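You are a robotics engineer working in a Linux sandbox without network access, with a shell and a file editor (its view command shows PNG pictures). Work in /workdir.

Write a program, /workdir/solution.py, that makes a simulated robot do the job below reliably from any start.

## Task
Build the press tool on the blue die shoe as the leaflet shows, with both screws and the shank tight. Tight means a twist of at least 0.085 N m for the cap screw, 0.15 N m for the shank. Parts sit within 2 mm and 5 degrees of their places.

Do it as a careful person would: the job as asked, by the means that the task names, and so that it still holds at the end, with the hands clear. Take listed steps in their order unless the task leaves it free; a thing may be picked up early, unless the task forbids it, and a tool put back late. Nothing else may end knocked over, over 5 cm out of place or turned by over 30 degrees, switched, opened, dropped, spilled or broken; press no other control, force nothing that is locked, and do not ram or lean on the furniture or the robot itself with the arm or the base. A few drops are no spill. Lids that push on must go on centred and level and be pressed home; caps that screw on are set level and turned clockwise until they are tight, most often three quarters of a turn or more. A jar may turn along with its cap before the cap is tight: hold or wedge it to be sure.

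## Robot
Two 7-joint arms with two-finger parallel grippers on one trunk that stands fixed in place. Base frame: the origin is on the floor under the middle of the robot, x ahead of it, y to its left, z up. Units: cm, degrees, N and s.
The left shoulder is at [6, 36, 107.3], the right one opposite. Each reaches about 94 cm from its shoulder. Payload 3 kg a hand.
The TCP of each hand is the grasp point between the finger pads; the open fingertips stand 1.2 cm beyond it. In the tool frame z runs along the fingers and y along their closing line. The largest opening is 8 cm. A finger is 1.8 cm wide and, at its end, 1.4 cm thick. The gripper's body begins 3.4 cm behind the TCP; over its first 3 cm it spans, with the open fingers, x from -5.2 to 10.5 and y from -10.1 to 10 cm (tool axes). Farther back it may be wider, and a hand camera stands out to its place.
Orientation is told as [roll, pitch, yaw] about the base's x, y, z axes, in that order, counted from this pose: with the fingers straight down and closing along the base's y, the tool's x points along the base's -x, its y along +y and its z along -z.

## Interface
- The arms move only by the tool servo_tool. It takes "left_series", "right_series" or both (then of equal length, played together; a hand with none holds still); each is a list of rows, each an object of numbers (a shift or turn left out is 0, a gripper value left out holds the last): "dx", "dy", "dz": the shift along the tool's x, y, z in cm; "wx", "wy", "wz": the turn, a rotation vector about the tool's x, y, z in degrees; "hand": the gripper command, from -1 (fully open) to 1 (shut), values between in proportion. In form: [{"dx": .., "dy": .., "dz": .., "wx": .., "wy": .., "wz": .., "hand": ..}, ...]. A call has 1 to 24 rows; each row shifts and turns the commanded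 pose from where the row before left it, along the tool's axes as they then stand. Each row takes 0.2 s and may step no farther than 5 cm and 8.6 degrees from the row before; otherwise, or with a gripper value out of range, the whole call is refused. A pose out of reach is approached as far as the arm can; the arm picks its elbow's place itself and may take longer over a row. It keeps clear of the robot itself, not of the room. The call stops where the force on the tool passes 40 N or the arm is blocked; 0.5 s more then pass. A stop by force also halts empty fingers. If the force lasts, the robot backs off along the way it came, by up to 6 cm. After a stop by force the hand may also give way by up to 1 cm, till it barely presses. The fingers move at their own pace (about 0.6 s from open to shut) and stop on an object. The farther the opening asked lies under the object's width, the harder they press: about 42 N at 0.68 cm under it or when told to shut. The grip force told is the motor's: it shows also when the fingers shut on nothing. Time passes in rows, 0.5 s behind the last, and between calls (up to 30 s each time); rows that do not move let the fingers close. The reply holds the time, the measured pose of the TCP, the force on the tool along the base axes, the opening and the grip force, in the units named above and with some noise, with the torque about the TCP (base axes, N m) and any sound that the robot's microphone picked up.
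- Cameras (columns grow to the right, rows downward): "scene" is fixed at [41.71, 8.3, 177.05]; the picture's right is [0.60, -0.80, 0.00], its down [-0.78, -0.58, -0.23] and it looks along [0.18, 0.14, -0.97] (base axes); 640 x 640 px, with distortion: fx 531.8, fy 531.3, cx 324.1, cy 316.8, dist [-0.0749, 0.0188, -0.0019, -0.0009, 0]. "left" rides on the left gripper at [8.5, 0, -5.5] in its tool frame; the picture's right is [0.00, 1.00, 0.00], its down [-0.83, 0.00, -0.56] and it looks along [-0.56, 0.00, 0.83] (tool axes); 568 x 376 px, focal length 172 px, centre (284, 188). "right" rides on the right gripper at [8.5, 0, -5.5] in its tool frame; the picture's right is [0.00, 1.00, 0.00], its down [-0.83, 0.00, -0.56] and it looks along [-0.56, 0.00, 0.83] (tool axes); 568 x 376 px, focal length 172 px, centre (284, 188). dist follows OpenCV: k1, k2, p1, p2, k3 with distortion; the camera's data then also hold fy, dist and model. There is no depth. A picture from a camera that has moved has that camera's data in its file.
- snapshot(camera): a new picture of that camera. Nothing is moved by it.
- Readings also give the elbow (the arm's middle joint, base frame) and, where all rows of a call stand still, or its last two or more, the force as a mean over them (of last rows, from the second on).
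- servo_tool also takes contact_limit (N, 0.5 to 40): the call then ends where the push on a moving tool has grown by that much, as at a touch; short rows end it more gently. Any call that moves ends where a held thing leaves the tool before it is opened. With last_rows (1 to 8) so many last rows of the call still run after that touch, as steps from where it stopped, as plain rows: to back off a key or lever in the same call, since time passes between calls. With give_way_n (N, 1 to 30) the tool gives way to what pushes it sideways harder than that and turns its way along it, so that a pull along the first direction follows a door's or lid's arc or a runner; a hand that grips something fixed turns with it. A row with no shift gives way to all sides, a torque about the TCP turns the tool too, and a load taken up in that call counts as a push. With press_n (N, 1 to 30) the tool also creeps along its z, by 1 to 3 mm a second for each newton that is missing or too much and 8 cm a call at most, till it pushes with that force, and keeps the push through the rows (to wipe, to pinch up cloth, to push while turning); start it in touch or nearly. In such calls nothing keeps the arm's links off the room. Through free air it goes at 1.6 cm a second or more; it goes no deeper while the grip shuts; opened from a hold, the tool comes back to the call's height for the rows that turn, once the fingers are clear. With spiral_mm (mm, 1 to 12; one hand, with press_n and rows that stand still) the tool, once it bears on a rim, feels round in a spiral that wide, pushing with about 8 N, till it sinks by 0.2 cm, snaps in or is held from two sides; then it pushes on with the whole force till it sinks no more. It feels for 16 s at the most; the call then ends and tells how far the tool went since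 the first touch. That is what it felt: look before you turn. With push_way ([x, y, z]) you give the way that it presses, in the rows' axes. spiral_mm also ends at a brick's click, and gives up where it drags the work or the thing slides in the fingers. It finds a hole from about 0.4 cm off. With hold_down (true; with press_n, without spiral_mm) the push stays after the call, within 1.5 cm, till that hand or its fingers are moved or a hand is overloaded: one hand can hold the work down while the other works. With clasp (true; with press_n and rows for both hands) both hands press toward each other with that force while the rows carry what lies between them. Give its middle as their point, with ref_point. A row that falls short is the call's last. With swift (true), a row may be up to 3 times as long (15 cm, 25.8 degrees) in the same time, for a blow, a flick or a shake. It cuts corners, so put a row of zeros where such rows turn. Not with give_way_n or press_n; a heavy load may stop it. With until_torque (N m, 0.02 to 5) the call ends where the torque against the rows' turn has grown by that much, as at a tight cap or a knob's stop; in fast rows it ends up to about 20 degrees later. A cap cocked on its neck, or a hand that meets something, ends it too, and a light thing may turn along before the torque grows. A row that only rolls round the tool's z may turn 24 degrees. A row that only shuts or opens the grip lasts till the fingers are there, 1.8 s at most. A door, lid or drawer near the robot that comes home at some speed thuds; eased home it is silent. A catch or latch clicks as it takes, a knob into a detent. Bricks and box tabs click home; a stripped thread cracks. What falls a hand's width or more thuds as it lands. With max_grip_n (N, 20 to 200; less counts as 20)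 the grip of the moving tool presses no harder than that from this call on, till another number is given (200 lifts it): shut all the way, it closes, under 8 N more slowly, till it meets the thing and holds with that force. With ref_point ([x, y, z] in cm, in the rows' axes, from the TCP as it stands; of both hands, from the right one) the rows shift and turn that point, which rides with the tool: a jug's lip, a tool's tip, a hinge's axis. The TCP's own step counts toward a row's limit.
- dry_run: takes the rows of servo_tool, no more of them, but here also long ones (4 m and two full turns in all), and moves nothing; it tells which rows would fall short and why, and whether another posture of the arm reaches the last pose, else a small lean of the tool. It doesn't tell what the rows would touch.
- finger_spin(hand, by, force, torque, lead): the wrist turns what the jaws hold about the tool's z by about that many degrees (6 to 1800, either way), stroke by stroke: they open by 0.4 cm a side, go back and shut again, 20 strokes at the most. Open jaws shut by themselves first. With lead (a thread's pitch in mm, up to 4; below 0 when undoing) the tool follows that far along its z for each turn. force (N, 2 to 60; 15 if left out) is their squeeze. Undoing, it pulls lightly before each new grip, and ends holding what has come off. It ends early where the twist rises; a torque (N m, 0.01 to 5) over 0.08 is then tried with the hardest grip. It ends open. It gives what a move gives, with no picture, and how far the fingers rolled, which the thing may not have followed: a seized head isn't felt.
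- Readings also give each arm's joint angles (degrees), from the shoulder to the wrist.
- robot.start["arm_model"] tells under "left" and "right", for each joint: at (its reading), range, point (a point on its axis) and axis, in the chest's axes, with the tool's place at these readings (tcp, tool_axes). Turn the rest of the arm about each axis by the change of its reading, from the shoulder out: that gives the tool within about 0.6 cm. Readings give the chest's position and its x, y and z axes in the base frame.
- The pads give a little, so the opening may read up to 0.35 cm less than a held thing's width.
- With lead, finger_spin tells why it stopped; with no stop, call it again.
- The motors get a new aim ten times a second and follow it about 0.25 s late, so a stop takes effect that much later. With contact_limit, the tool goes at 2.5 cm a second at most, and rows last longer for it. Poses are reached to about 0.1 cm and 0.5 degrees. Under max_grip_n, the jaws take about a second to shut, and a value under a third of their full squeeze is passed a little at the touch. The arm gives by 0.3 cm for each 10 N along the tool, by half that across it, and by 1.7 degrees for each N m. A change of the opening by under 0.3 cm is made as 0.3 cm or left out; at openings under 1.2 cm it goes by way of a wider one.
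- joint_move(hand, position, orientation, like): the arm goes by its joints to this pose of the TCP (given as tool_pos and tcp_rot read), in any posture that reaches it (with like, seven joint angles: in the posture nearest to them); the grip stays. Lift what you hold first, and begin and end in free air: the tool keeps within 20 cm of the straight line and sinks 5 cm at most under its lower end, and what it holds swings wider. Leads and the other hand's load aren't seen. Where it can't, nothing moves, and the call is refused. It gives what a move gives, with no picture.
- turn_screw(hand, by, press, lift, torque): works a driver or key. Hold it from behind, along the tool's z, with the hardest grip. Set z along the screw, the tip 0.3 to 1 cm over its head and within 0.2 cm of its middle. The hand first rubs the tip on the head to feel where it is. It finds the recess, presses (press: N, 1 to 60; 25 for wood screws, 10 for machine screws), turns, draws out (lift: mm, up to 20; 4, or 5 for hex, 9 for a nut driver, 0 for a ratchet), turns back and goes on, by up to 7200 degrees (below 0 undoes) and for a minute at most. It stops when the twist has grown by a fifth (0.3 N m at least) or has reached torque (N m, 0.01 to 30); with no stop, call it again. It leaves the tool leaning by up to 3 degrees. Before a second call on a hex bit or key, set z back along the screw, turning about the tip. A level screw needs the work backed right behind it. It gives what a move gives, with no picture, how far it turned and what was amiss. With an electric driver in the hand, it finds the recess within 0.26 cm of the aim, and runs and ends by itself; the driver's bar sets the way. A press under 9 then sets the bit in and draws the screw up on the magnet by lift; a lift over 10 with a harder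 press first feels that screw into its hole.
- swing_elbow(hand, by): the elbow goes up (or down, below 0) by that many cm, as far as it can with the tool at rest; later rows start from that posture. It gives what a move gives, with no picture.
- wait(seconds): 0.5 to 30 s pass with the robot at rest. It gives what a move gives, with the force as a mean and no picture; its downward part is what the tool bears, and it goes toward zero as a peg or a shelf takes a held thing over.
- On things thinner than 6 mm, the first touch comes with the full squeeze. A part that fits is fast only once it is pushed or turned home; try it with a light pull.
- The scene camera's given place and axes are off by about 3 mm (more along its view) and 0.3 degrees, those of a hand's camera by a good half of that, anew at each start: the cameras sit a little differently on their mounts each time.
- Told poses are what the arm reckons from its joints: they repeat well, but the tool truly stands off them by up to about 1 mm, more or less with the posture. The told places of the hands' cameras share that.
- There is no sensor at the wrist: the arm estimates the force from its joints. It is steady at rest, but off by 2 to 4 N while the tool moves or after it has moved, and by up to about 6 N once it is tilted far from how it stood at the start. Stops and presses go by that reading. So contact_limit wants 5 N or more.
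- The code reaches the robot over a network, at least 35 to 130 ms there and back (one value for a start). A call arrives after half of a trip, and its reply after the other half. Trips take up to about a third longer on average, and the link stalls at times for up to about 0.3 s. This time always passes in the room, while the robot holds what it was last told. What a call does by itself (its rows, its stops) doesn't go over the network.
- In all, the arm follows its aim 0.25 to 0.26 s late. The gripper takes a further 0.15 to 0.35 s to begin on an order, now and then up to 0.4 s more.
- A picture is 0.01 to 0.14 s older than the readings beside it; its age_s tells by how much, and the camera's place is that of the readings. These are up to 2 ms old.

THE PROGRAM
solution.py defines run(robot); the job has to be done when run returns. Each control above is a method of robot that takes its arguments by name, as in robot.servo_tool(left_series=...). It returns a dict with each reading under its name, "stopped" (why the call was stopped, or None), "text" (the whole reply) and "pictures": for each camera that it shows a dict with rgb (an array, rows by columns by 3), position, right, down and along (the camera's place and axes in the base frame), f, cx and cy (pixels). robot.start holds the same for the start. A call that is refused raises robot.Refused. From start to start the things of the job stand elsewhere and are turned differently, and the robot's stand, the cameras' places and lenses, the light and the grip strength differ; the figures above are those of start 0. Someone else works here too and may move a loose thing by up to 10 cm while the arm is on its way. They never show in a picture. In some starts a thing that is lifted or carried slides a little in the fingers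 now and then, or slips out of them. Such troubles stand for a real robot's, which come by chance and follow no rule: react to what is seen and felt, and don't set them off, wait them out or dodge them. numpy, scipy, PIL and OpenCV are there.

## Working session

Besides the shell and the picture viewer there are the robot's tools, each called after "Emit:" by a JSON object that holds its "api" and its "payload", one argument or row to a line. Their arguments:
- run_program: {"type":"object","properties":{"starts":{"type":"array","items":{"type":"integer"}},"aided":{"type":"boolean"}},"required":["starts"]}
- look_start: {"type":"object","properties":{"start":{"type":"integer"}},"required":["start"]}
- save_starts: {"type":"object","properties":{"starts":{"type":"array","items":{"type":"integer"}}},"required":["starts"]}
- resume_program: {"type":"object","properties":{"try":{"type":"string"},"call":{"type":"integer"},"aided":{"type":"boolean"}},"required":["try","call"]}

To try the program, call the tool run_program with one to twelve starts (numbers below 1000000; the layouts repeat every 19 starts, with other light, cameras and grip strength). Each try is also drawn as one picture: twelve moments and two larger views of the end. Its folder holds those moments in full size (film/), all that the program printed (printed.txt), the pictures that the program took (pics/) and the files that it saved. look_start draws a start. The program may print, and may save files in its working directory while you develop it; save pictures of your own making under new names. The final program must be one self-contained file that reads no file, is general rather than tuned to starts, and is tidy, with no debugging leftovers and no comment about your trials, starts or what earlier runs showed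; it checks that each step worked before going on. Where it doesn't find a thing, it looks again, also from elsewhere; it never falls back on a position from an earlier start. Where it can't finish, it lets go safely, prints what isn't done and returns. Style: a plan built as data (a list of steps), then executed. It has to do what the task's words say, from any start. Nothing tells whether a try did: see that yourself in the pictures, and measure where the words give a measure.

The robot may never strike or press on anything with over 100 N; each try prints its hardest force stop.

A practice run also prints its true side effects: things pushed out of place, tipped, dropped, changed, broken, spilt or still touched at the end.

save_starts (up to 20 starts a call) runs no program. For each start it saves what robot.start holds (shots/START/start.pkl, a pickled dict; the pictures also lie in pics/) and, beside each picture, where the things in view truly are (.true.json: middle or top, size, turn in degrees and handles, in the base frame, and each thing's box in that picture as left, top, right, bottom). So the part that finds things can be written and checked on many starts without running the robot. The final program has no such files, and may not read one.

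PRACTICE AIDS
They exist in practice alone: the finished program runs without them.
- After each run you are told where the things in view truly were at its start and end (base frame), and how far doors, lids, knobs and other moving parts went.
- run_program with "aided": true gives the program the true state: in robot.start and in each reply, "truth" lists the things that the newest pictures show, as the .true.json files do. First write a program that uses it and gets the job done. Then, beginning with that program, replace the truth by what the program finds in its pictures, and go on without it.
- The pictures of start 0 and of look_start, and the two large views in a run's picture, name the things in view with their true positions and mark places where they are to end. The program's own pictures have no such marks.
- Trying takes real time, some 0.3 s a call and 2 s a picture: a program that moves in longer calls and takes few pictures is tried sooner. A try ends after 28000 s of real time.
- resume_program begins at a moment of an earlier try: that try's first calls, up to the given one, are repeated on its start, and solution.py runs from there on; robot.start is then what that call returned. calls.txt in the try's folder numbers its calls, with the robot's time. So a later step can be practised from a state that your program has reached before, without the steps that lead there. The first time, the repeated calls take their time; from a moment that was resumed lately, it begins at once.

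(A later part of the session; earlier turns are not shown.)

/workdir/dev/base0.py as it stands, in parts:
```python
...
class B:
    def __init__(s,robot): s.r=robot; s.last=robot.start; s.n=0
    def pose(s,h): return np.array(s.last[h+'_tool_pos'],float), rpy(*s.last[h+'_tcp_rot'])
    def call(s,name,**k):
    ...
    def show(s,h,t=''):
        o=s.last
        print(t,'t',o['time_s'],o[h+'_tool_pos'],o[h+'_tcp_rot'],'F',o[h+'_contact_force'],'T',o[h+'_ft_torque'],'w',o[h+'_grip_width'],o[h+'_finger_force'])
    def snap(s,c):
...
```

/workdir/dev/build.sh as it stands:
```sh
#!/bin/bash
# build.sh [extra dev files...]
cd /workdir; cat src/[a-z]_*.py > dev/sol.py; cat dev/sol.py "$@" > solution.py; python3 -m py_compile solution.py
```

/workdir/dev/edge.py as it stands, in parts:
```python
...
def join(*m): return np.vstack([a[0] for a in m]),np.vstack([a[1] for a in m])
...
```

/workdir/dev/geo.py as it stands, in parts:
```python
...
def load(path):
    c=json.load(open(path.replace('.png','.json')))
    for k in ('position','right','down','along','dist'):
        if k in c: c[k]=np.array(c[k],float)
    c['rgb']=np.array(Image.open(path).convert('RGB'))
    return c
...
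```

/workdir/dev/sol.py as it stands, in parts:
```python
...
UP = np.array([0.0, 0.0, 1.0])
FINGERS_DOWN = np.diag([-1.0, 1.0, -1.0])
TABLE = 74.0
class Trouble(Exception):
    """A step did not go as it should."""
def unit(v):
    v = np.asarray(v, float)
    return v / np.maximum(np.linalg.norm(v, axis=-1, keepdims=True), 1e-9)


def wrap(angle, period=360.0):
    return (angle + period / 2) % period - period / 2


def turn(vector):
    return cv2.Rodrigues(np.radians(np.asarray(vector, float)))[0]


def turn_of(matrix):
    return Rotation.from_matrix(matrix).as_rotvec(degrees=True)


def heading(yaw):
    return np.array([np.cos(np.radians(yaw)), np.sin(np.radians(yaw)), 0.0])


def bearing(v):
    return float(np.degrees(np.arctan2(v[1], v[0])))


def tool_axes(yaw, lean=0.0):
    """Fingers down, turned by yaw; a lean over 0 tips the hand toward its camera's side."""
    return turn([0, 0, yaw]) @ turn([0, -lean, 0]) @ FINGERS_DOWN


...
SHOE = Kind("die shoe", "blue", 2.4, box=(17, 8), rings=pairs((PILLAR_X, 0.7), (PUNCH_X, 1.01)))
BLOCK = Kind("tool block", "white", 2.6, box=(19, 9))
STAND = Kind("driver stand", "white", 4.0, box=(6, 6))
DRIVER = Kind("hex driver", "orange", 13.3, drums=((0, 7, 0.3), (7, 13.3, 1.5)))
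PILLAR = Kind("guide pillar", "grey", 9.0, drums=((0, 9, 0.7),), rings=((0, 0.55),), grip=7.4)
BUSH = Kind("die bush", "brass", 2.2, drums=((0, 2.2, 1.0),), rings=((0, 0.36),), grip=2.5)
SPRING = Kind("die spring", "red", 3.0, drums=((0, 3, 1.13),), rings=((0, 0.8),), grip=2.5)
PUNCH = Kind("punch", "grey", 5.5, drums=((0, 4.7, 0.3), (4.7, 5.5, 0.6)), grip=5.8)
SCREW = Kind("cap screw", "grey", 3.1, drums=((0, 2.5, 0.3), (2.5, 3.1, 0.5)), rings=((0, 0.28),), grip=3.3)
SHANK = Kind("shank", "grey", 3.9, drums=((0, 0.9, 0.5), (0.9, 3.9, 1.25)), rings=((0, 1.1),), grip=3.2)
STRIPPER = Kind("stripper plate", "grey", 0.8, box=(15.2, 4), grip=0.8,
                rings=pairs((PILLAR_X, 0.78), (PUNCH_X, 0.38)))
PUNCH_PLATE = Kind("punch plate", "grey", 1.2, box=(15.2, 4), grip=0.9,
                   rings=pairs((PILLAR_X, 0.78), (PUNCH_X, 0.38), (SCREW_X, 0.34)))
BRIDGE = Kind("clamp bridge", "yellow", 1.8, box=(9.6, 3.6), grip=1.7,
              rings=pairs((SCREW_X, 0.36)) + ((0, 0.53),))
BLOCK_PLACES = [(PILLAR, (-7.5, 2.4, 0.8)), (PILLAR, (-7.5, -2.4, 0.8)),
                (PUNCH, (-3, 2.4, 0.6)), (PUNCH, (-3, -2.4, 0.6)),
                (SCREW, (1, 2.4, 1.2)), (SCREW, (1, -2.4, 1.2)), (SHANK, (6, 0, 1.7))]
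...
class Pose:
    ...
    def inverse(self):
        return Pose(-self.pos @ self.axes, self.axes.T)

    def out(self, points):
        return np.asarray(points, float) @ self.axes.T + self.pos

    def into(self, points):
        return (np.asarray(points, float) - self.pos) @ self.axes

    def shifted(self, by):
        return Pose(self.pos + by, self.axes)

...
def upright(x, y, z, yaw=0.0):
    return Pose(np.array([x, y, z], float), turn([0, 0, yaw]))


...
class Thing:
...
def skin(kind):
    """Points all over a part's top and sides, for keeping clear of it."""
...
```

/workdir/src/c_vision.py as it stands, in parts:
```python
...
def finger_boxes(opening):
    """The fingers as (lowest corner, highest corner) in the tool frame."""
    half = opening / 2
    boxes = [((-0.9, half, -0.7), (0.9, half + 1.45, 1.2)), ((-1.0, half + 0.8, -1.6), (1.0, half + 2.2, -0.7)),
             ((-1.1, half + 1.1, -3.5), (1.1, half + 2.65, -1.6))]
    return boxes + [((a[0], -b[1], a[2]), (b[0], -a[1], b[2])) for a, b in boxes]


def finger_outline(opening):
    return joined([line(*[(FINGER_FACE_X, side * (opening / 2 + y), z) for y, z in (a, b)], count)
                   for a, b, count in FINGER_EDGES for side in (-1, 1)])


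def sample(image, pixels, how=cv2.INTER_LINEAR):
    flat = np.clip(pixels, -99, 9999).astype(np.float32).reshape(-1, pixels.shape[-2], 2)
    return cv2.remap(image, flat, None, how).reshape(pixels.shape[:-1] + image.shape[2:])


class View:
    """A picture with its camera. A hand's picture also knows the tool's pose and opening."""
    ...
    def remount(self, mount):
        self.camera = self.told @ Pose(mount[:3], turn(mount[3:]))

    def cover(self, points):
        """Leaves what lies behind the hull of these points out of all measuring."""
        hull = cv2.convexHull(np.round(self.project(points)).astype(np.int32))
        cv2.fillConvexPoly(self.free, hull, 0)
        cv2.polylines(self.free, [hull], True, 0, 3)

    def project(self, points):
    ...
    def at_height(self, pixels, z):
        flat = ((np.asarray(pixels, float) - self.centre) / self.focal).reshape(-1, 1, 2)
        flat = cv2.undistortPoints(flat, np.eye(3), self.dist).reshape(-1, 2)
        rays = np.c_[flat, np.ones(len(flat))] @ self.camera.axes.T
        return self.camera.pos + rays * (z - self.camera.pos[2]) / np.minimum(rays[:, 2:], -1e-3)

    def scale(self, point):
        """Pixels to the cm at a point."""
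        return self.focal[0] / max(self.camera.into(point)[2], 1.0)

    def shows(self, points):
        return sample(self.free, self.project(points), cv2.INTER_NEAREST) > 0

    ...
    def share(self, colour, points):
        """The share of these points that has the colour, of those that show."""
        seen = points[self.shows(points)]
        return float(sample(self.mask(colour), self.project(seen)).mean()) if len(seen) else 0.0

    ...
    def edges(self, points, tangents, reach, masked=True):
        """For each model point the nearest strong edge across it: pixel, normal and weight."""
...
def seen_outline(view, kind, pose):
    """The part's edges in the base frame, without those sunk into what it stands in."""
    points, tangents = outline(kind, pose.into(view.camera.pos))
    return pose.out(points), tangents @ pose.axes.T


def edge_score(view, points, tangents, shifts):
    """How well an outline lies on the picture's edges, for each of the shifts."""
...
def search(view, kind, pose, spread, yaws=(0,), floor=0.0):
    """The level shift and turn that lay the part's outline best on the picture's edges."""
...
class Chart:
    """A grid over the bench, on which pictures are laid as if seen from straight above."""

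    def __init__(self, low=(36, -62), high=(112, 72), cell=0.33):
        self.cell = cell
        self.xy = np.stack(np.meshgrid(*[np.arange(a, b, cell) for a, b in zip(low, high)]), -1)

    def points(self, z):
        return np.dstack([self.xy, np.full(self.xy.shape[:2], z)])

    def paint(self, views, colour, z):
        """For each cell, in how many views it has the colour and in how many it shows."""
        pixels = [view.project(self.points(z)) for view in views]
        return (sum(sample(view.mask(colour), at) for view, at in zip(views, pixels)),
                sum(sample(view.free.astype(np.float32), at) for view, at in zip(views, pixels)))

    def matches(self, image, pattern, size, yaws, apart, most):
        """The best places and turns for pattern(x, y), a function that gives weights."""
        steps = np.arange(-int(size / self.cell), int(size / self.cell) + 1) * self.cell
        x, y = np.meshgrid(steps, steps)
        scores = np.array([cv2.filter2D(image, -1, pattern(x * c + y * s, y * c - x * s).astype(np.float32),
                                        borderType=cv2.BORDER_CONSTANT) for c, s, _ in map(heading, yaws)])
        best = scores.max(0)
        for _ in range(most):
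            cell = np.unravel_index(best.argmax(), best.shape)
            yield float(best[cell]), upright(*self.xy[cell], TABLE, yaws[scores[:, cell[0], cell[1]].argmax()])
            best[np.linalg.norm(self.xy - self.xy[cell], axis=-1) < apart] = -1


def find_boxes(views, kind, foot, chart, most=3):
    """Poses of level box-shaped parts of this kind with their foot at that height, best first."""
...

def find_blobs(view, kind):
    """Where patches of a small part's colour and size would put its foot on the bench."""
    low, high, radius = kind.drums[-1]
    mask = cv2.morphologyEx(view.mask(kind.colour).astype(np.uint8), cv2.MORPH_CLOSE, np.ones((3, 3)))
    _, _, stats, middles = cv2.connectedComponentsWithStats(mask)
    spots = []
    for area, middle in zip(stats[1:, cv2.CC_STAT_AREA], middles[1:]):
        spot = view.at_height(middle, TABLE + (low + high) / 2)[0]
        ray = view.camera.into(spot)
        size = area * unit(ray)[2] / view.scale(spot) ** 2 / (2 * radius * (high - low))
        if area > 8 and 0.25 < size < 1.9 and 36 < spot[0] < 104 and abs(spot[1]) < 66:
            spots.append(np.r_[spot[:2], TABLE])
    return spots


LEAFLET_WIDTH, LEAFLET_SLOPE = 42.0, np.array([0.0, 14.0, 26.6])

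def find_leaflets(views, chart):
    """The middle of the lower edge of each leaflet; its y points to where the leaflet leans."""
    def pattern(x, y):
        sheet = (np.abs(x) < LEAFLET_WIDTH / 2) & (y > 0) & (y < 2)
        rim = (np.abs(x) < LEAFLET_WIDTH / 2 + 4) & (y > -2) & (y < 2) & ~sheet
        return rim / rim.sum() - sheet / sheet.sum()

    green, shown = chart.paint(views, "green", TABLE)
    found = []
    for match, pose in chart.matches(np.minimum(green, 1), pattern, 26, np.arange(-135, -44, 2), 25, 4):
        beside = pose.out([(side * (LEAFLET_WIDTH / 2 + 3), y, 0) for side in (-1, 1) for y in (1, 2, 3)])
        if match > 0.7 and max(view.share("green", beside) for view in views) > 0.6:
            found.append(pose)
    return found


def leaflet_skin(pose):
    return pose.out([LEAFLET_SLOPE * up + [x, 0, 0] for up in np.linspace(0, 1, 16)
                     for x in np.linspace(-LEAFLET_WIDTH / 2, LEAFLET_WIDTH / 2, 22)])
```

View /tmp/m.png

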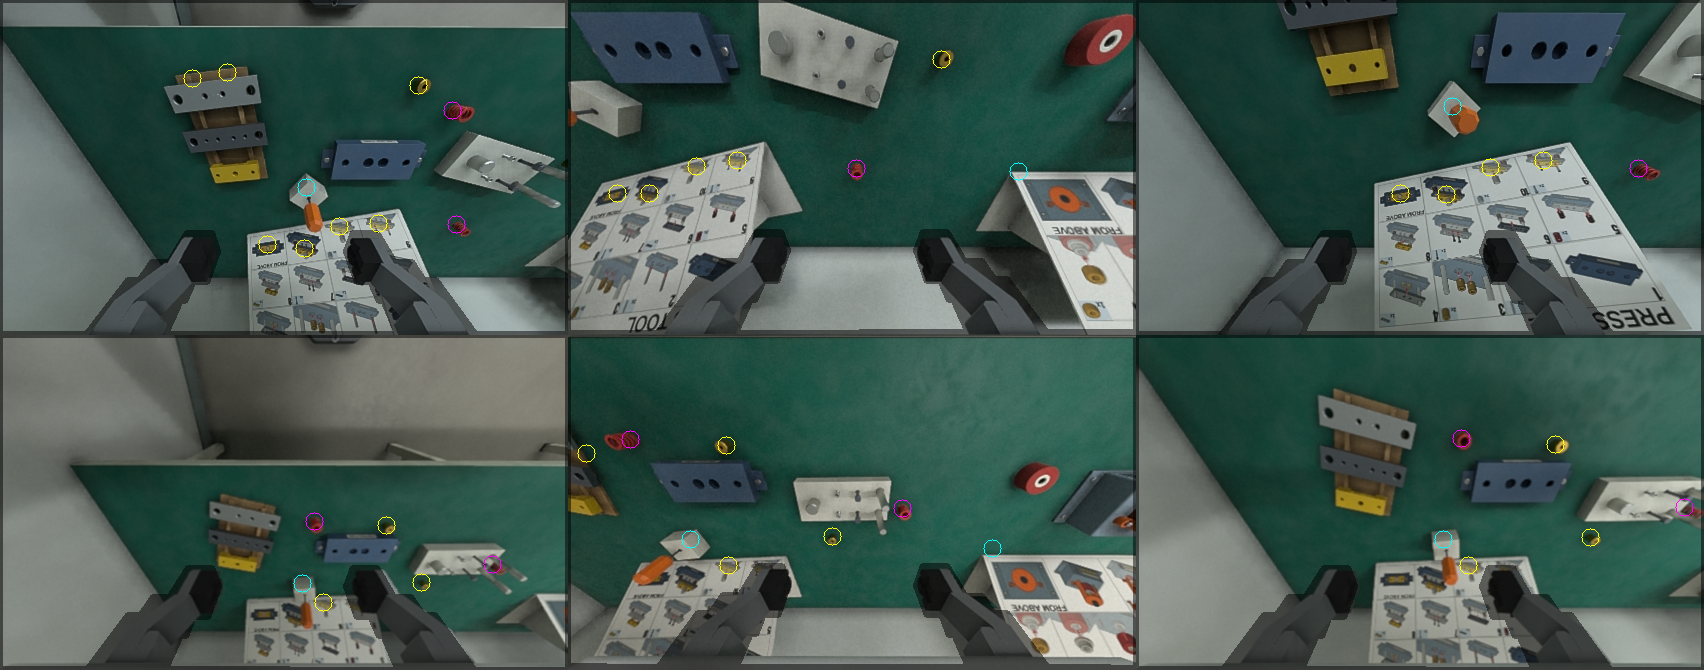

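```bash
cd /workdir
python3 - <<'E'
import re
s=open('/workdir/src/c_vision.py').read()
a=s.index('def find_blobs'); b=s.index('LEAFLET_WIDTH, LEAFLET_SLOPE =')
s=s[:a]+'''def find_blobs(views, kind):
    """Where patches of a small part's colour and size put its foot on the bench, surest first."""
    low, high, radius = kind.drums[-1]
    votes = []
    for view in views:
        mask = cv2.morphologyEx(view.mask(kind.colour).astype(np.uint8), cv2.MORPH_CLOSE, np.ones((3, 3)))
        count, labels, stats, middles = cv2.connectedComponentsWithStats(mask)
        green = view.mask("green")
        for label in range(1, count):
            area = stats[label, cv2.CC_STAT_AREA]
            spot = view.at_height(middles[label], TABLE + 0.4 * low + 0.6 * high)[0]
            size = area * unit(view.camera.into(spot))[2] / view.scale(spot) ** 2 / (2 * radius * (high - low))
            if area > 8 and 0.25 < size < 1.9 and 36 < spot[0] < 104 and abs(spot[1]) < 66:
                away = cv2.distanceTransform((labels != label).astype(np.uint8), cv2.DIST_L2, 3)
                on_bench = green[(away > 2) & (away < 3 + 0.8 * view.scale(spot))].mean()
                steepness = unit(view.camera.pos - spot)[2]
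                votes.append((spot[:2], (on_bench + 0.02) * min(size, 1) * steepness ** 2))
    found = []
    while votes:
        lead = max(votes, key=lambda vote: vote[1])[0]
        spots, weights = zip(*[vote for vote in votes if np.linalg.norm(vote[0] - lead) < 1.8])
        votes = [vote for vote in votes if np.linalg.norm(vote[0] - lead) >= 1.8]
        found.append((sum(weights), upright(*np.average(spots, 0, weights), TABLE)))
    return [pose for weight, pose in sorted(found, key=lambda entry: -entry[0]) if weight > 0.15]


'''+s[b:]
s=s.replace('''        if match > 0.7 and max(view.share("green", beside) for view in views) > 0.6:''','''        sheet = pose.out([(x, 2, 0) for x in range(-18, 19, 3)])
        if match > 0.7 and max(view.share("green", beside) - view.share("green", sheet) for view in views) > 0.6:''')
open('/workdir/src/c_vision.py','w').write(s)
E
cat > src/d_arm.py <<'E'

# ---------------------------------------------------------------------------------------- moving

# The hand without its fingers, as (lowest corner, highest corner) in the tool frame.
HAND_BOXES = [((-2.0, -10.2, -6), (2.0, 10.2, -3.4)), ((-3.2, -10.4, -10.5), (3.2, 10.4, -6)),
              ((-5.25, -1.7, -8.5), (-2.9, 1.7, -4.4)), ((7.0, -1.3, -8), (10.6, 1.3, -4.7)),
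              ((2, -0.6, -10), (7, 0.6, -7))]
WIDEST = 8.0


def hand_clearance(tool, opening, points, wrist):
    """How near the fingers, and the rest of the hand and wrist, come to the points and the bench."""
    local = tool.into(points)

    def gap(boxes):
        low, high = np.array(boxes).transpose(1, 0, 2)[:, :, None]
        return np.linalg.norm(np.maximum(np.maximum(low - local, local - high), 0), axis=2).min(initial=9.0)

    lowest = min(np.minimum(np.multiply(low, tool.axes[2]), np.multiply(high, tool.axes[2])).sum()
                 for low, high in HAND_BOXES)
    balls = [(tool.out([0, 0, -12]), 5.0), (tool.out([0, 0, -17]), 6.0), (wrist, 7.0)]
    return gap(finger_boxes(opening)), min(
        gap(HAND_BOXES), tool.pos[2] + lowest - TABLE,
        *[np.linalg.norm(points - middle, axis=1).min(initial=middle[2] - TABLE) - radius for middle, radius in balls])


class Hand:
    """One arm with its gripper and camera."""

    def __init__(self, robot, side):
        self.robot, self.side = robot, side
        self.sign = 1 if side == "left" else -1
        self.reply = robot.start
        model = robot.start["arm_model"][side]
        joints = np.array(model["point"], float)
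        self.shoulder = joints[1] + robot.start["chest position"]
        self.arm_length = np.linalg.norm(joints[3] - joints[1]) + np.linalg.norm(joints[4] - joints[3])
        to_tool, last_axis = np.array(model["tcp"]) - joints[5], np.array(model["axis"][6])
        self.wrist_back = abs(to_tool @ last_axis)
        self.wrist_aside = np.linalg.norm(np.cross(to_tool, last_axis))
        self.aim = self.pose
        self.camera_in_tool = self.pose.inverse() @ View(robot.start["pictures"][side]).told
        self.mount = np.zeros(6)

    def read(self, name):
        return np.array(self.reply[f"{self.side}_{name}"], float)

    @property
    def pose(self):
        turned = Rotation.from_euler("xyz", self.read("tcp_rot"), degrees=True).as_matrix()
        return Pose(self.read("tool_pos"), turned @ FINGERS_DOWN)

    @property
    def opening(self):
        return float(self.read("grip_width"))

    def wrist(self, tool):
        """Where the wrist is when it lies as near to the shoulder as it can."""
        toward = unit(tool.into(self.shoulder) * [1, 1, 0])
        return tool.out(self.wrist_aside * toward - self.wrist_back * UP)

    def spare_reach(self, tool):
        return self.arm_length - np.linalg.norm(self.wrist(tool) - self.shoulder)

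    def within_reach(self, tool, spare=0.8):
        """The pose, drawn level toward the shoulder as far as the arm needs it."""
        for _ in range(3):
            tool = tool.shifted(max(spare - self.spare_reach(tool), 0) * unit((self.shoulder - tool.pos) * [1, 1, 0]))
        return tool

    def easy_yaw(self, point):
        """The yaw at which the last joint is in the middle of its range."""
        return bearing(point - self.shoulder) - 55 * self.sign

    def yaw_of(self, tool):
        easy = self.easy_yaw(tool.pos)
        return easy + wrap(bearing(tool.axes[:, 1]) - 90 - easy)

    def way(self, start, end, step, swing=8.0):
        """Poses along a straight line, turning the way that the last joint allows."""
        yaws = self.yaw_of(start), self.yaw_of(end)
        first, last = turn([0, 0, -yaws[0]]) @ start.axes, turn([0, 0, -yaws[1]]) @ end.axes
        tip = turn_of(first.T @ last)
        count = int(np.ceil(max(np.linalg.norm(end.pos - start.pos) / step,
                                (abs(yaws[1] - yaws[0]) + np.linalg.norm(tip)) / swing, 1)))
        return [Pose(start.pos + t * (end.pos - start.pos),
                     turn([0, 0, yaws[0] + t * (yaws[1] - yaws[0])]) @ first @ turn(t * tip))
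                for t in np.arange(1, count + 1) / count]

    def follow(self, poses, opening=None, **options):
        """Plays the poses as rows; gives the reason of a stop, if any."""
        for begin in range(0, len(poses), 24):
            rows = []
            for pose in poses[begin:begin + 24]:
                change = self.aim.inverse() @ pose
                rows.append(dict(zip(("dx", "dy", "dz", "wx", "wy", "wz"),
                                     np.round([*change.pos, *turn_of(change.axes)], 5).tolist())))
                if opening is not None:
                    rows[-1]["hand"] = float(np.clip(1 - 2 * opening / WIDEST, -1, 1))
                self.aim = pose
            self.reply = self.robot.servo_tool(**{f"{self.side}_series": rows}, **options)
            strayed = np.linalg.norm(self.pose.pos - self.aim.pos) > 1.2
            if self.reply["stopped"] or strayed or "press_n" in options or "give_way_n" in options:
                self.aim = self.pose
                return self.reply["stopped"] or (strayed and "press_n" not in options and "it fell short") or None
        return None

    def move(self, *goals, step=4.0, opening=None, point=(0, 0, 0)):
        """Goes through free air, and learns by how much the arm misses its aim at that tool point."""
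        poses = [self.aim]
        for goal in goals:
            poses += [self.within_reach(pose, 0.2) for pose in self.way(poses[-1], goal, step)]
        poses[-1:] = self.way(poses[-2], poses[-1], 1.5, 4.0) + poses[-1:]
        stopped = self.follow(poses[1:], opening)
        if stopped:
            raise Trouble(f"the {self.side} arm was stopped on its way: {stopped}")
        axes = self.aim.axes @ turn(0.25 * turn_of(self.aim.axes.T @ self.pose.axes))
        self.aim = Pose(0.4 * self.aim.out(point) + 0.6 * self.pose.out(point) - axes @ point, axes)

    def feel(self, goal, limit, step=0.2):
        """Goes slowly toward the goal till the push has grown by limit; tells whether it touched."""
        return bool(self.follow(self.way(self.aim, goal, step), contact_limit=limit))

    def fingers(self, opening, **options):
        self.follow([self.aim] * 2, opening, **options)
        return self.opening

    def look(self):
        picture = self.robot.snapshot(camera=self.side)["pictures"][self.side]
        return View(picture, self.camera_in_tool, self.mount, self.opening)

    def calibrate(self, views, shoe):
        """Finds how the camera sits on the hand from the fingers and the shoe; gives the shoe's pose."""
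        def shoe_at(x):
            return Pose(shoe.pos + x[6:9], turn([0, 0, x[9]]) @ shoe.axes)

        def misses(x):
            parts = [0.4 * x / slack]
            for view, points, on_shoe, pixels, across, weight in found:
                view.remount(x[:6])
                seen = view.project(shoe_at(x).out(points) if on_shoe else points)
                parts.append(((seen - pixels) * across).sum(1) * weight)
            return np.concatenate(parts)

        slack = np.array([0.25] * 3 + [0.17] * 3 + [1, 1, 0.06, 2])
        x = np.zeros(10)
        for reach, with_shoe in ((6, False), (4, False), (2, False), (3, True), (2, True), (1.5, True)):
            found = []
            for view in views:
                view.remount(x[:6])
            if with_shoe and not x[6:].any():
                shoe = search(views[0], SHOE, shoe, 1.0, np.arange(-3, 3.1, 0.75))
            for view in views:
                points, tangents = finger_outline(view.opening)
                points, tangents = view.tool.out(points), tangents @ view.tool.axes.T
                found.append((view, points, False, *view.edges(points, tangents, reach, masked=False)))
                if with_shoe:
                    points, tangents = seen_outline(view, SHOE, shoe_at(x))
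                    found.append((view, shoe_at(x).into(points), True, *view.edges(points, tangents, reach)))
            x = least_squares(misses, x, loss="soft_l1", f_scale=0.25, max_nfev=10).x
            x[6:] *= with_shoe
        self.mount = x[:6]
        return shoe_at(x)

E
cat > src/e_bench.py <<'E'

# ------------------------------------------------------------------------------ knowing the bench

PLATE_REST = TABLE + 1.4
HIGH = TABLE + 29.0


@dataclass(eq=False)
class Grasp:
    hand: Hand
    pick: Pose       # the tool as it takes the part
    place: Pose      # the tool with the part in its place
    opening: float
    cost: float


class Bench:
    """What stands where, and how the hands get about between it."""

    def __init__(self, robot):
        self.robot = robot
        self.hands = [Hand(robot, "left"), Hand(robot, "right")]
        self.chart = Chart()
        self.things = []
        self.leaflets = []
        self.shoe = None

    def loose(self, kind):
        return [thing for thing in self.things if thing.kind is kind and not thing.built]

    def built(self, kind):
        return [thing for thing in self.things if thing.kind is kind and thing.built]

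    def obstacles(self, but=()):
        return np.vstack([thing.pose.out(skin(thing.kind)) for thing in self.things if thing not in but]
                         + [leaflet_skin(pose) for pose in self.leaflets] + [np.zeros((0, 3))])

    def overview(self, aside=0.0):
        """Pictures of the whole bench from both hands and from the scene camera."""
        views = []
        for hand in sorted(self.hands, key=lambda h: h.aim.pos[2]):
            for x in (70, 54):
                self.travel(hand, Pose(np.array([x - aside, 2 + 24 * hand.sign + aside, HIGH]), tool_axes(0)),
                            opening=WIDEST)
                views.append(hand.look())
        return views, View(self.robot.snapshot(camera="scene")["pictures"]["scene"])

    def survey(self, aside=0.0):
        """Finds anew all that is not built in yet."""
        views, scene = self.overview(aside)
        self.leaflets = find_leaflets(views + [scene], self.chart) or self.leaflets
        if self.shoe is None:
            for pose in find_boxes(views, SHOE, TABLE, self.chart)[:1]:
                self.shoe = Thing(SHOE, pose, built=True)
                self.things.append(self.shoe)
        self.things = [thing for thing in self.things if thing.built]
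        for pose in find_boxes(views, BLOCK, TABLE, self.chart)[:1]:
            self.add_block(views, pose)
        self.add_plates(views)
        for kind in (BUSH, SPRING):
            poses = [pose for pose in find_blobs(views + [scene], kind) if not self.taken(pose.pos)]
            self.things += [Thing(kind, pose) for pose in poses[:2 - len(self.built(kind))]]
        for pose in find_blobs(views + [scene], DRIVER)[:1]:
            self.things += [Thing(DRIVER, pose), Thing(STAND, pose), Thing(STAND, pose @ upright(0, 0, 0, 45))]

    def taken(self, point):
        """Whether a known flat thing covers this place."""
        return any(thing.kind.box and (np.abs(thing.pose.into(point)[:2]) < np.divide(thing.kind.box, 2)).all()
                   for thing in self.things)

    def add_block(self, views, pose):
        def stocked(block):
            return [Thing(kind, block @ upright(*place)) for kind, place in BLOCK_PLACES]

        def evidence(thing):
            scores = []
            for view in near:
                points, tangents = seen_outline(view, thing.kind, thing.pose)
                above = points[:, 2] > TABLE + BLOCK.height
                scores.append(edge_score(view, points[above], tangents[above], nudges).max())
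            return np.mean(scores)

        near = sorted(views, key=lambda view: np.linalg.norm(view.camera.pos - pose.pos))[:2]
        nudges = np.array([(x, y, 0) for x in np.arange(-0.4, 0.5, 0.2) for y in np.arange(-0.4, 0.5, 0.2)])
        block = max((pose, pose @ upright(0, 0, 0, 180)), key=lambda p: sum(map(evidence, stocked(p))))
        self.things.append(Thing(BLOCK, block))
        for kind in (PILLAR, PUNCH, SCREW, SHANK):
            stock = sorted((thing for thing in stocked(block) if thing.kind is kind), key=evidence)
            self.things += stock[len(self.built(kind)):]

    def add_plates(self, views):
        def brightness(pose):
            points = pose.out([(x, y, 1.0) for x in (-5, -2.6, 0, 2.6, 5) for y in (-1, 1)])
            return np.median(np.concatenate([sample(view.hsv, view.project(points))[view.shows(points), 2]
                                             for view in views]))

        for kinds in ((BRIDGE,), (PUNCH_PLATE, STRIPPER)):
            kinds = [kind for kind in kinds if not self.built(kind)]
            if kinds:
                poses = [pose for pose in find_boxes(views, kinds[0], PLATE_REST, self.chart, 4)
                         if not self.taken(pose.pos)]
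                self.things += [Thing(*pair) for pair in zip(kinds, sorted(poses[:len(kinds)], key=brightness))]

    def travel(self, hand, goal, hang=1.2, load=None, **options):
        """Up, over all that is near the way, and down to the goal. The load hangs that far under the TCP."""
        start = hand.aim
        points = self.obstacles([load])
        route = np.linspace(start.pos, goal.pos, 12)[:, None, :2]
        away = np.linalg.norm(points[None, :, :2] - route, axis=2).min(0)
        reach = 5.5 + (load.kind.box[0] / 2 - 3 if load and load.kind.box else 0)
        dip = max(max(-(pose.axes @ corner)[2] for corner in ((10.6, 0, -4.7), (-5.25, 0, -4.4), (0, 0, -3.4)))
                  for pose in (start, goal))
        height = max(points[away < reach, 2].max(initial=TABLE) + hang + 1.5,
                     points[away < 12, 2].max(initial=TABLE) + dip + 1.5, start.pos[2], goal.pos[2])
        hand.move(*[Pose(np.r_[pose.pos[:2], height], pose.axes) for pose in (start, goal)], goal, **options)

    def make_room(self, hand):
        """Parks the other hand high up at its own side."""
        other = self.hands[hand.sign > 0]
        spot = np.array([58, self.shoe.pose.pos[1] + (46 if other.sign > 0 else -40), HIGH + 2])
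        if np.linalg.norm(other.aim.pos - spot) > 3:
            self.travel(other, Pose(spot, tool_axes(0)))

    def stance_cost(self, hand, tool, opening, points):
        """How awkward a tool pose is; infinite where it is out of reach or too near to something."""
        spare = min(hand.spare_reach(tool), hand.spare_reach(tool.shifted(8 * UP)))
        twist = abs(hand.yaw_of(tool) - hand.easy_yaw(tool.pos))
        if spare < 0.45 or twist > 135:
            return np.inf
        fingers, body = hand_clearance(tool, opening, points, hand.wrist(tool))
        if fingers < 0.08 or body < 0.4:
            return np.inf
        return 4 * max(1.5 - spare, 0) + (twist / 90) ** 2 + 12 * max(0.6 - fingers, 0) + 4 * max(1.6 - body, 0)

    def best_stance(self, hand, kind, pose, lean, opening, points):
        """The cheapest tool pose with that lean that holds a part at pose, with its cost."""
        points = points[np.linalg.norm(points - pose.pos, axis=1) < 30]
        stances = []
        for yaw in (pose.yaw, pose.yaw + 180) if kind.box else range(0, 360, 10):
            toward_camera = -0.35 * heading(yaw) if kind.box else 0
            tool = Pose(pose.pos + kind.grip * UP + toward_camera, tool_axes(yaw, lean))
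            stances.append((self.stance_cost(hand, tool, opening, points), tool))
        return min(stances, key=lambda stance: stance[0])

    def plan_grasp(self, thing, goal, hands=None):
        """The best way to take a part and bring it to goal without a new grip, or None."""
        kind, points = thing.kind, self.obstacles([thing])
        opening = kind.width + 1.5
        best = None
        for lean in (0, 8, -8, 14, -14, 20, -20, 27, -27, -34, -42):
            for hand in hands or self.hands:
                cost = abs(lean) / 4
                if best is None or cost < best.cost:
                    pick_cost, pick = self.best_stance(hand, kind, thing.pose, lean, opening, points)
                    if np.isfinite(pick_cost):
                        place_cost, place = self.best_stance(hand, kind, goal, lean, kind.width + 0.7, points)
                        cost += pick_cost + place_cost
                        if cost < (best.cost if best else np.inf):
                            best = Grasp(hand, pick, place, opening, cost)
        return best

E
cat > dev/wrap.py <<'E'


# ===== development wrapper =====
import pickle as _pk, traceback as _tb, sys as _sys
np.set_printoptions(precision=2, suppress=True, linewidth=200)
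_LOG = []; _FITS = []; _STATE = {'n': 0, 't': 0, 'truth': [], 'views': {}}
def log(*a): _LOG.append('%d t%.0f ' % (_STATE['n'], _STATE['t']) + ' '.join(str(x) for x in a))
def ps(p): return '%s yaw %.1f tilt %s' % (p.pos, p.yaw, np.round(np.degrees(p.axes[:2, 2]), 1))
class _Spy:
    def __init__(s, r): s._r = r; s.start = r.start; s.Refused = r.Refused
    def __getattr__(s, name):
        def f(**k):
            _STATE['n'] += 1
            o = getattr(s._r, name)(**k)
            _STATE['t'] = o.get('time_s', _STATE['t'])
            if name == 'snapshot':
                _STATE['truth'] = o.get('truth', [])
                for p in o['pictures'].values(): p['n'] = _STATE['n']
            elif 'time_s' in o:
                h = k.get('hand') or ('left' if 'left_series' in k else 'right')
                extra = [l for l in o['text'].split('\n') if l.split(':')[0] not in s.start and 'joints allow' not in l and 'stops so far' not in l]
                who = '<'.join(fr.name for fr in _tb.extract_stack()[-5:-1][::-1] if fr.name not in ('follow', 'f'))
                log('   ', who, h[0], {a: b for a, b in k.items() if 'series' not in a and a != 'hand'} or '', o[h + '_tool_pos'], o[h + '_tcp_rot'], 'F', o[h + '_contact_force'], 'Tz', o[h + '_ft_torque'][2], 'w', o[h + '_grip_width'], o[h + '_finger_force'], 'ey %.0f' % o[h + '_elbow'][1], '!!' if extra else '', *extra)
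            return o
        return f
_vi = View.__init__
def _vinit(s, picture, *a, **k):
    _vi(s, picture, *a, **k); s.n = picture.get('n', 0); s.truth = _STATE['truth']
View.__init__ = _vinit
def _keep(v):
    _STATE['views'][v.n] = dict(png=cv2.imencode('.png', v.rgb.astype(np.uint8))[1], free=cv2.imencode('.png', v.free)[1], cam=(v.camera.pos, v.camera.axes), told=(v.told.pos, v.told.axes),
        tool=v.tool and (v.tool.pos, v.tool.axes), focal=v.focal, centre=v.centre, dist=v.dist, opening=v.opening, truth=v.truth)
_look = Hand.look
def _look2(s):
    v = _look(s); _keep(v); return v
Hand.look = _look2
_refine = refine
def refine(views, kind, pose, slack, **k):
    p, s = _refine(views, kind, pose, slack, **k)
    who = _sys._getframe(1).f_code.co_name
    if who != 'find_boxes':
        for v in views: _keep(v)
        _FITS.append(dict(n=[v.n for v in views], kind=kind.name, who=who, prior=(pose.pos, pose.axes), pose=(p.pos, p.axes), s=s, floor=k.get('floor', 0)))
        mid = p.out([0, 0, kind.height / 2])
        t = [t for t in views[-1].truth if t['name'].endswith(kind.name)]
        t = min(t, key=lambda t: np.linalg.norm(mid - t['centre'])) if t else None
        log('fit', who, kind.name, [v.n for v in views], ps(p), 'moved', p.pos - pose.pos, 'sup %.2f' % s, 'TRUE err %s tilt %s' % (mid - t['centre'], t['tilt']) if t else '')
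    return p, s
def _wrapped(body):
    def run(robot):
        try: body(_Spy(robot))
        except Exception: print(_tb.format_exc()[-900:]); log(_tb.format_exc())
        open('log.txt', 'w').write('\n'.join(_LOG) + '\n')
        _pk.dump(dict(fits=_FITS, views=_STATE['views']), open('log.pkl', 'wb'))
    return run
E
cat > dev/exp1.py <<'E'
def setup(b):
    b.survey()
    for t in b.things: log(t.kind.name, ps(t.pose))
    b.seen={}
    for hand in b.hands[::-1]:
        b.make_room(hand); views=[]
        for yaw,z,op in ((0,12,8),(-100*hand.sign,9,4.5),(0,6.5,1.5)):
            b.travel(hand,hand.within_reach(Pose(b.shoe.pose.out([0,0,2.4+z]),tool_axes(yaw)),2),opening=op); views.append(hand.look())
        b.seen[hand]=b.shoe.pose=hand.calibrate(views,b.shoe.pose); log('cal',hand.mount,ps(b.seen[hand]))
def take(b,kind,goal):
    opts=[(b.plan_grasp(t,goal),t) for t in b.loose(kind)]
    g,t=min([o for o in opts if o[0]],key=lambda o:o[0].cost); h=g.hand
    log('PLAN',kind.name,h.side,g.cost,ps(g.pick),ps(g.place))
    b.make_room(h); views=[]
    floor=76.65 if kind in(PILLAR,PUNCH,SCREW,SHANK) else 0
    clear=kind.height-kind.grip+1.2
    for up in (clear+7,clear+.7):
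        b.travel(h,g.pick.shifted(up*UP),opening=g.opening) if not views else h.move(g.pick.shifted(up*UP))
        views.append(h.look())
        st=search(views[-1],kind,t.pose,.8 if len(views)==1 else .3,np.arange(-3,3.1,1) if kind.box else (0,),floor)
        p,s=refine(views,kind,t.pose,(1,1,.04,0,0,5 if kind.box else 0),start=st,floor=floor)
        g.pick=p@t.pose.inverse()@g.pick; t.pose=p
    h.feel(g.pick,8,.5); h.fingers(0)
    held=h.pose.inverse()@t.pose; log('held',ps(held))
    # centred
    held=centred(held,kind)
    h.feel(h.aim.shifted(2.5*UP),15,.5)
    inhand(h,t,held)
    return g,t,held
def centred(held,kind):
    if kind.box:
        y=held.axes[:,1]*np.sign(held.axes[1,1]); ax=turn(np.degrees(np.cross(y,[0,1,0])))
    else:
        z=held.axes[:,2]; ax=turn(np.degrees(np.cross(z,unit(z*[1,0,1]))))
    return Pose(held.pos*[1,0,1],ax@held.axes)
def inhand(h,t,held):
    v=h.look()
    p,s=refine([v],t.kind,v.tool@held,(.1,.03,.1,.3,1,.3 if t.kind.box else 0),frame=v.tool)
    log('inhand',ps(v.tool.inverse()@p),'was',ps(held))
    v.cover((v.tool@held).out(skin(t.kind)))
    return v
def bring(b,g,t,held,goal,entry):
    h=g.hand
    now=g.place@held
    fix=turn(np.degrees(np.cross(now.axes[:,2],goal.axes[:,2])))
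    if t.kind.box: fix=turn([0,0,wrap(goal.yaw-now.yaw,180)])@fix
    axes=fix@g.place.axes; tool=Pose(goal.pos-axes@held.pos,axes)
    b.travel(h,tool.shifted((entry+2)*UP),hang=max(t.kind.grip,1.2),load=t,point=held.pos); inhand(h,t,held)
    h.move(tool.shifted((entry+.35)*UP),step=.6,point=held.pos); inhand(h,t,held)
    log('tip err',(h.pose@held).pos-goal.pos)
    return tool
def leave(b,h,t,goal):
    h.fingers(t.kind.width+.7); h.move(h.aim.shifted(3*UP),step=1); v=[h.look()]; h.move(h.aim.shifted(7*UP)); v.append(h.look())
    t.pose,s=refine(v,t.kind,goal,(.2,.2,.3,1,1,2 if t.kind.box else 0),floor=76.5); t.built=True
def body(robot):
    b=Bench(robot); setup(b)
    for kind,x,z in ((PILLAR,-6.2,.4),(PILLAR,6.2,.4),(BUSH,-1.5,1.2),(BUSH,1.5,1.2)):
        g,t,held=take(b,kind,b.shoe.pose@upright(x,0,z)); h=g.hand
        goal=b.seen[h]@upright(x,0,z)
        tool=bring(b,g,t,held,goal,2.4-z)
        h.feel(tool.shifted(-.5*UP),7); log('tip',(h.pose@held).pos-goal.pos)
        for n in (10,20,28):
            h.follow([h.aim]*6,press_n=n); log('tip',(h.pose@held).pos-goal.pos)
        inhand(h,t,held)
        goal=goal.shifted(((h.pose@held).pos-goal.pos)*UP)
        leave(b,h,t,goal)
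run=_wrapped(body)
E
dev/build.sh dev/wrap.py dev/exp1.py
```

```text
(no output)
```

Emit:
{"api": "run_program", "payload": {
  "starts": [0],
  "aided": true
}}

```text
start 0: the program ran to its end; ended at 76 s after 42 calls; force stops 0; side effects: none; picture: runs/006_start0/film.png
truly, at the start (base frame, cm): guide pillar middle [57.5, 43.9, 79.3], turned -85.0 degrees; die bush middle [51.7, 11.9, 75.1], turned 88.0 degrees; die spring middle [82.4, 13.4, 75.5], turned 114.0 degrees; punch middle [57.8, 39.4, 77.3], turned -85.0 degrees; guide pillar middle [52.7, 43.5, 79.3], turned -85.0 degrees; die bush middle [60.2, 19.7, 75.1], turned 7.0 degrees; die spring middle [74.3, 20.2, 75.5], turned 88.0 degrees; punch middle [53.0, 39.0, 77.3], turned -85.0 degrees; stripper plate middle [53.4, -15.1, 75.8], turned -91.0 degrees; punch plate middle [60.6, -15.2, 76.0], turned -91.0 degrees; clamp bridge middle [67.8, -15.3, 76.3], turned -91.0 degrees; cap screw middle [58.1, 35.4, 76.7], turned -85.0 degrees; cap screw middle [53.3, 35.0, 76.7], turned -85.0 degrees; shank middle [56.1, 30.2, 77.6], turned -85.0 degrees; white tool block middle [55.7, 36.2, 75.3], turned -85.0 degrees; new wheel middle [65.0, 72.0, 75.6], turned -90.0 degrees
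truly, at the end (base frame, cm): guide pillar middle [66.0, 13.2, 79.0], turned -115.0 degrees; die bush middle [51.7, 11.9, 75.1], turned 88.0 degrees; die spring middle [82.4, 13.4, 75.5], turned 114.0 degrees; die bush middle [60.2, 19.7, 75.1], turned 7.0 degrees; die spring middle [74.3, 20.2, 75.5], turned 88.0 degrees; stripper plate middle [53.4, -15.1, 75.8], turned -91.0 degrees; punch plate middle [60.6, -15.2, 76.0], turned -91.0 degrees; clamp bridge middle [67.8, -15.3, 76.3], turned -91.0 degrees; shank middle [56.1, 30.2, 77.6], turned -85.0 degrees; white tool block middle [55.7, 36.2, 75.3], turned -85.0 degrees; wooden rest middle [60.6, -15.2, 74.7], turned -91.0 degrees; leaflet middle [97.4, 10.7, 87.3], turned -88.0 degrees; hex driver middle [81.0, -21.4, 80.9], turned -95.0 degrees; driver stand middle [81.2, -21.3, 76.0], turned -95.0 degrees
Traceback (most recent call last):
  File "solution.py", line 856, in run
    try: body(_Spy(robot))
         ~~~~^^^^^^^^^^^^^
  File "solution.py", line 926, in body
    leave(b,h,t,goal)
    ~~~~~^^^^^^^^^^^^
  File "solution.py", line 913, in leave
    h.fingers(t.kind.width+.7); h.move(h.aim.shifted(3*UP),step=1); v=[h.look()]; h.move(h.aim.shifted(7*UP)); v.append(h.look())
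                                ~~~~~~^^^^^^^^^^^^^^^^^^^^^^^^^^^^
  File "solution.py", line 596, in move
    raise Trouble(f"the {self.side} arm was stopped on its way: {stopped}")
<run_path>.Trouble: the left arm was stopped on its way: it fell short
```

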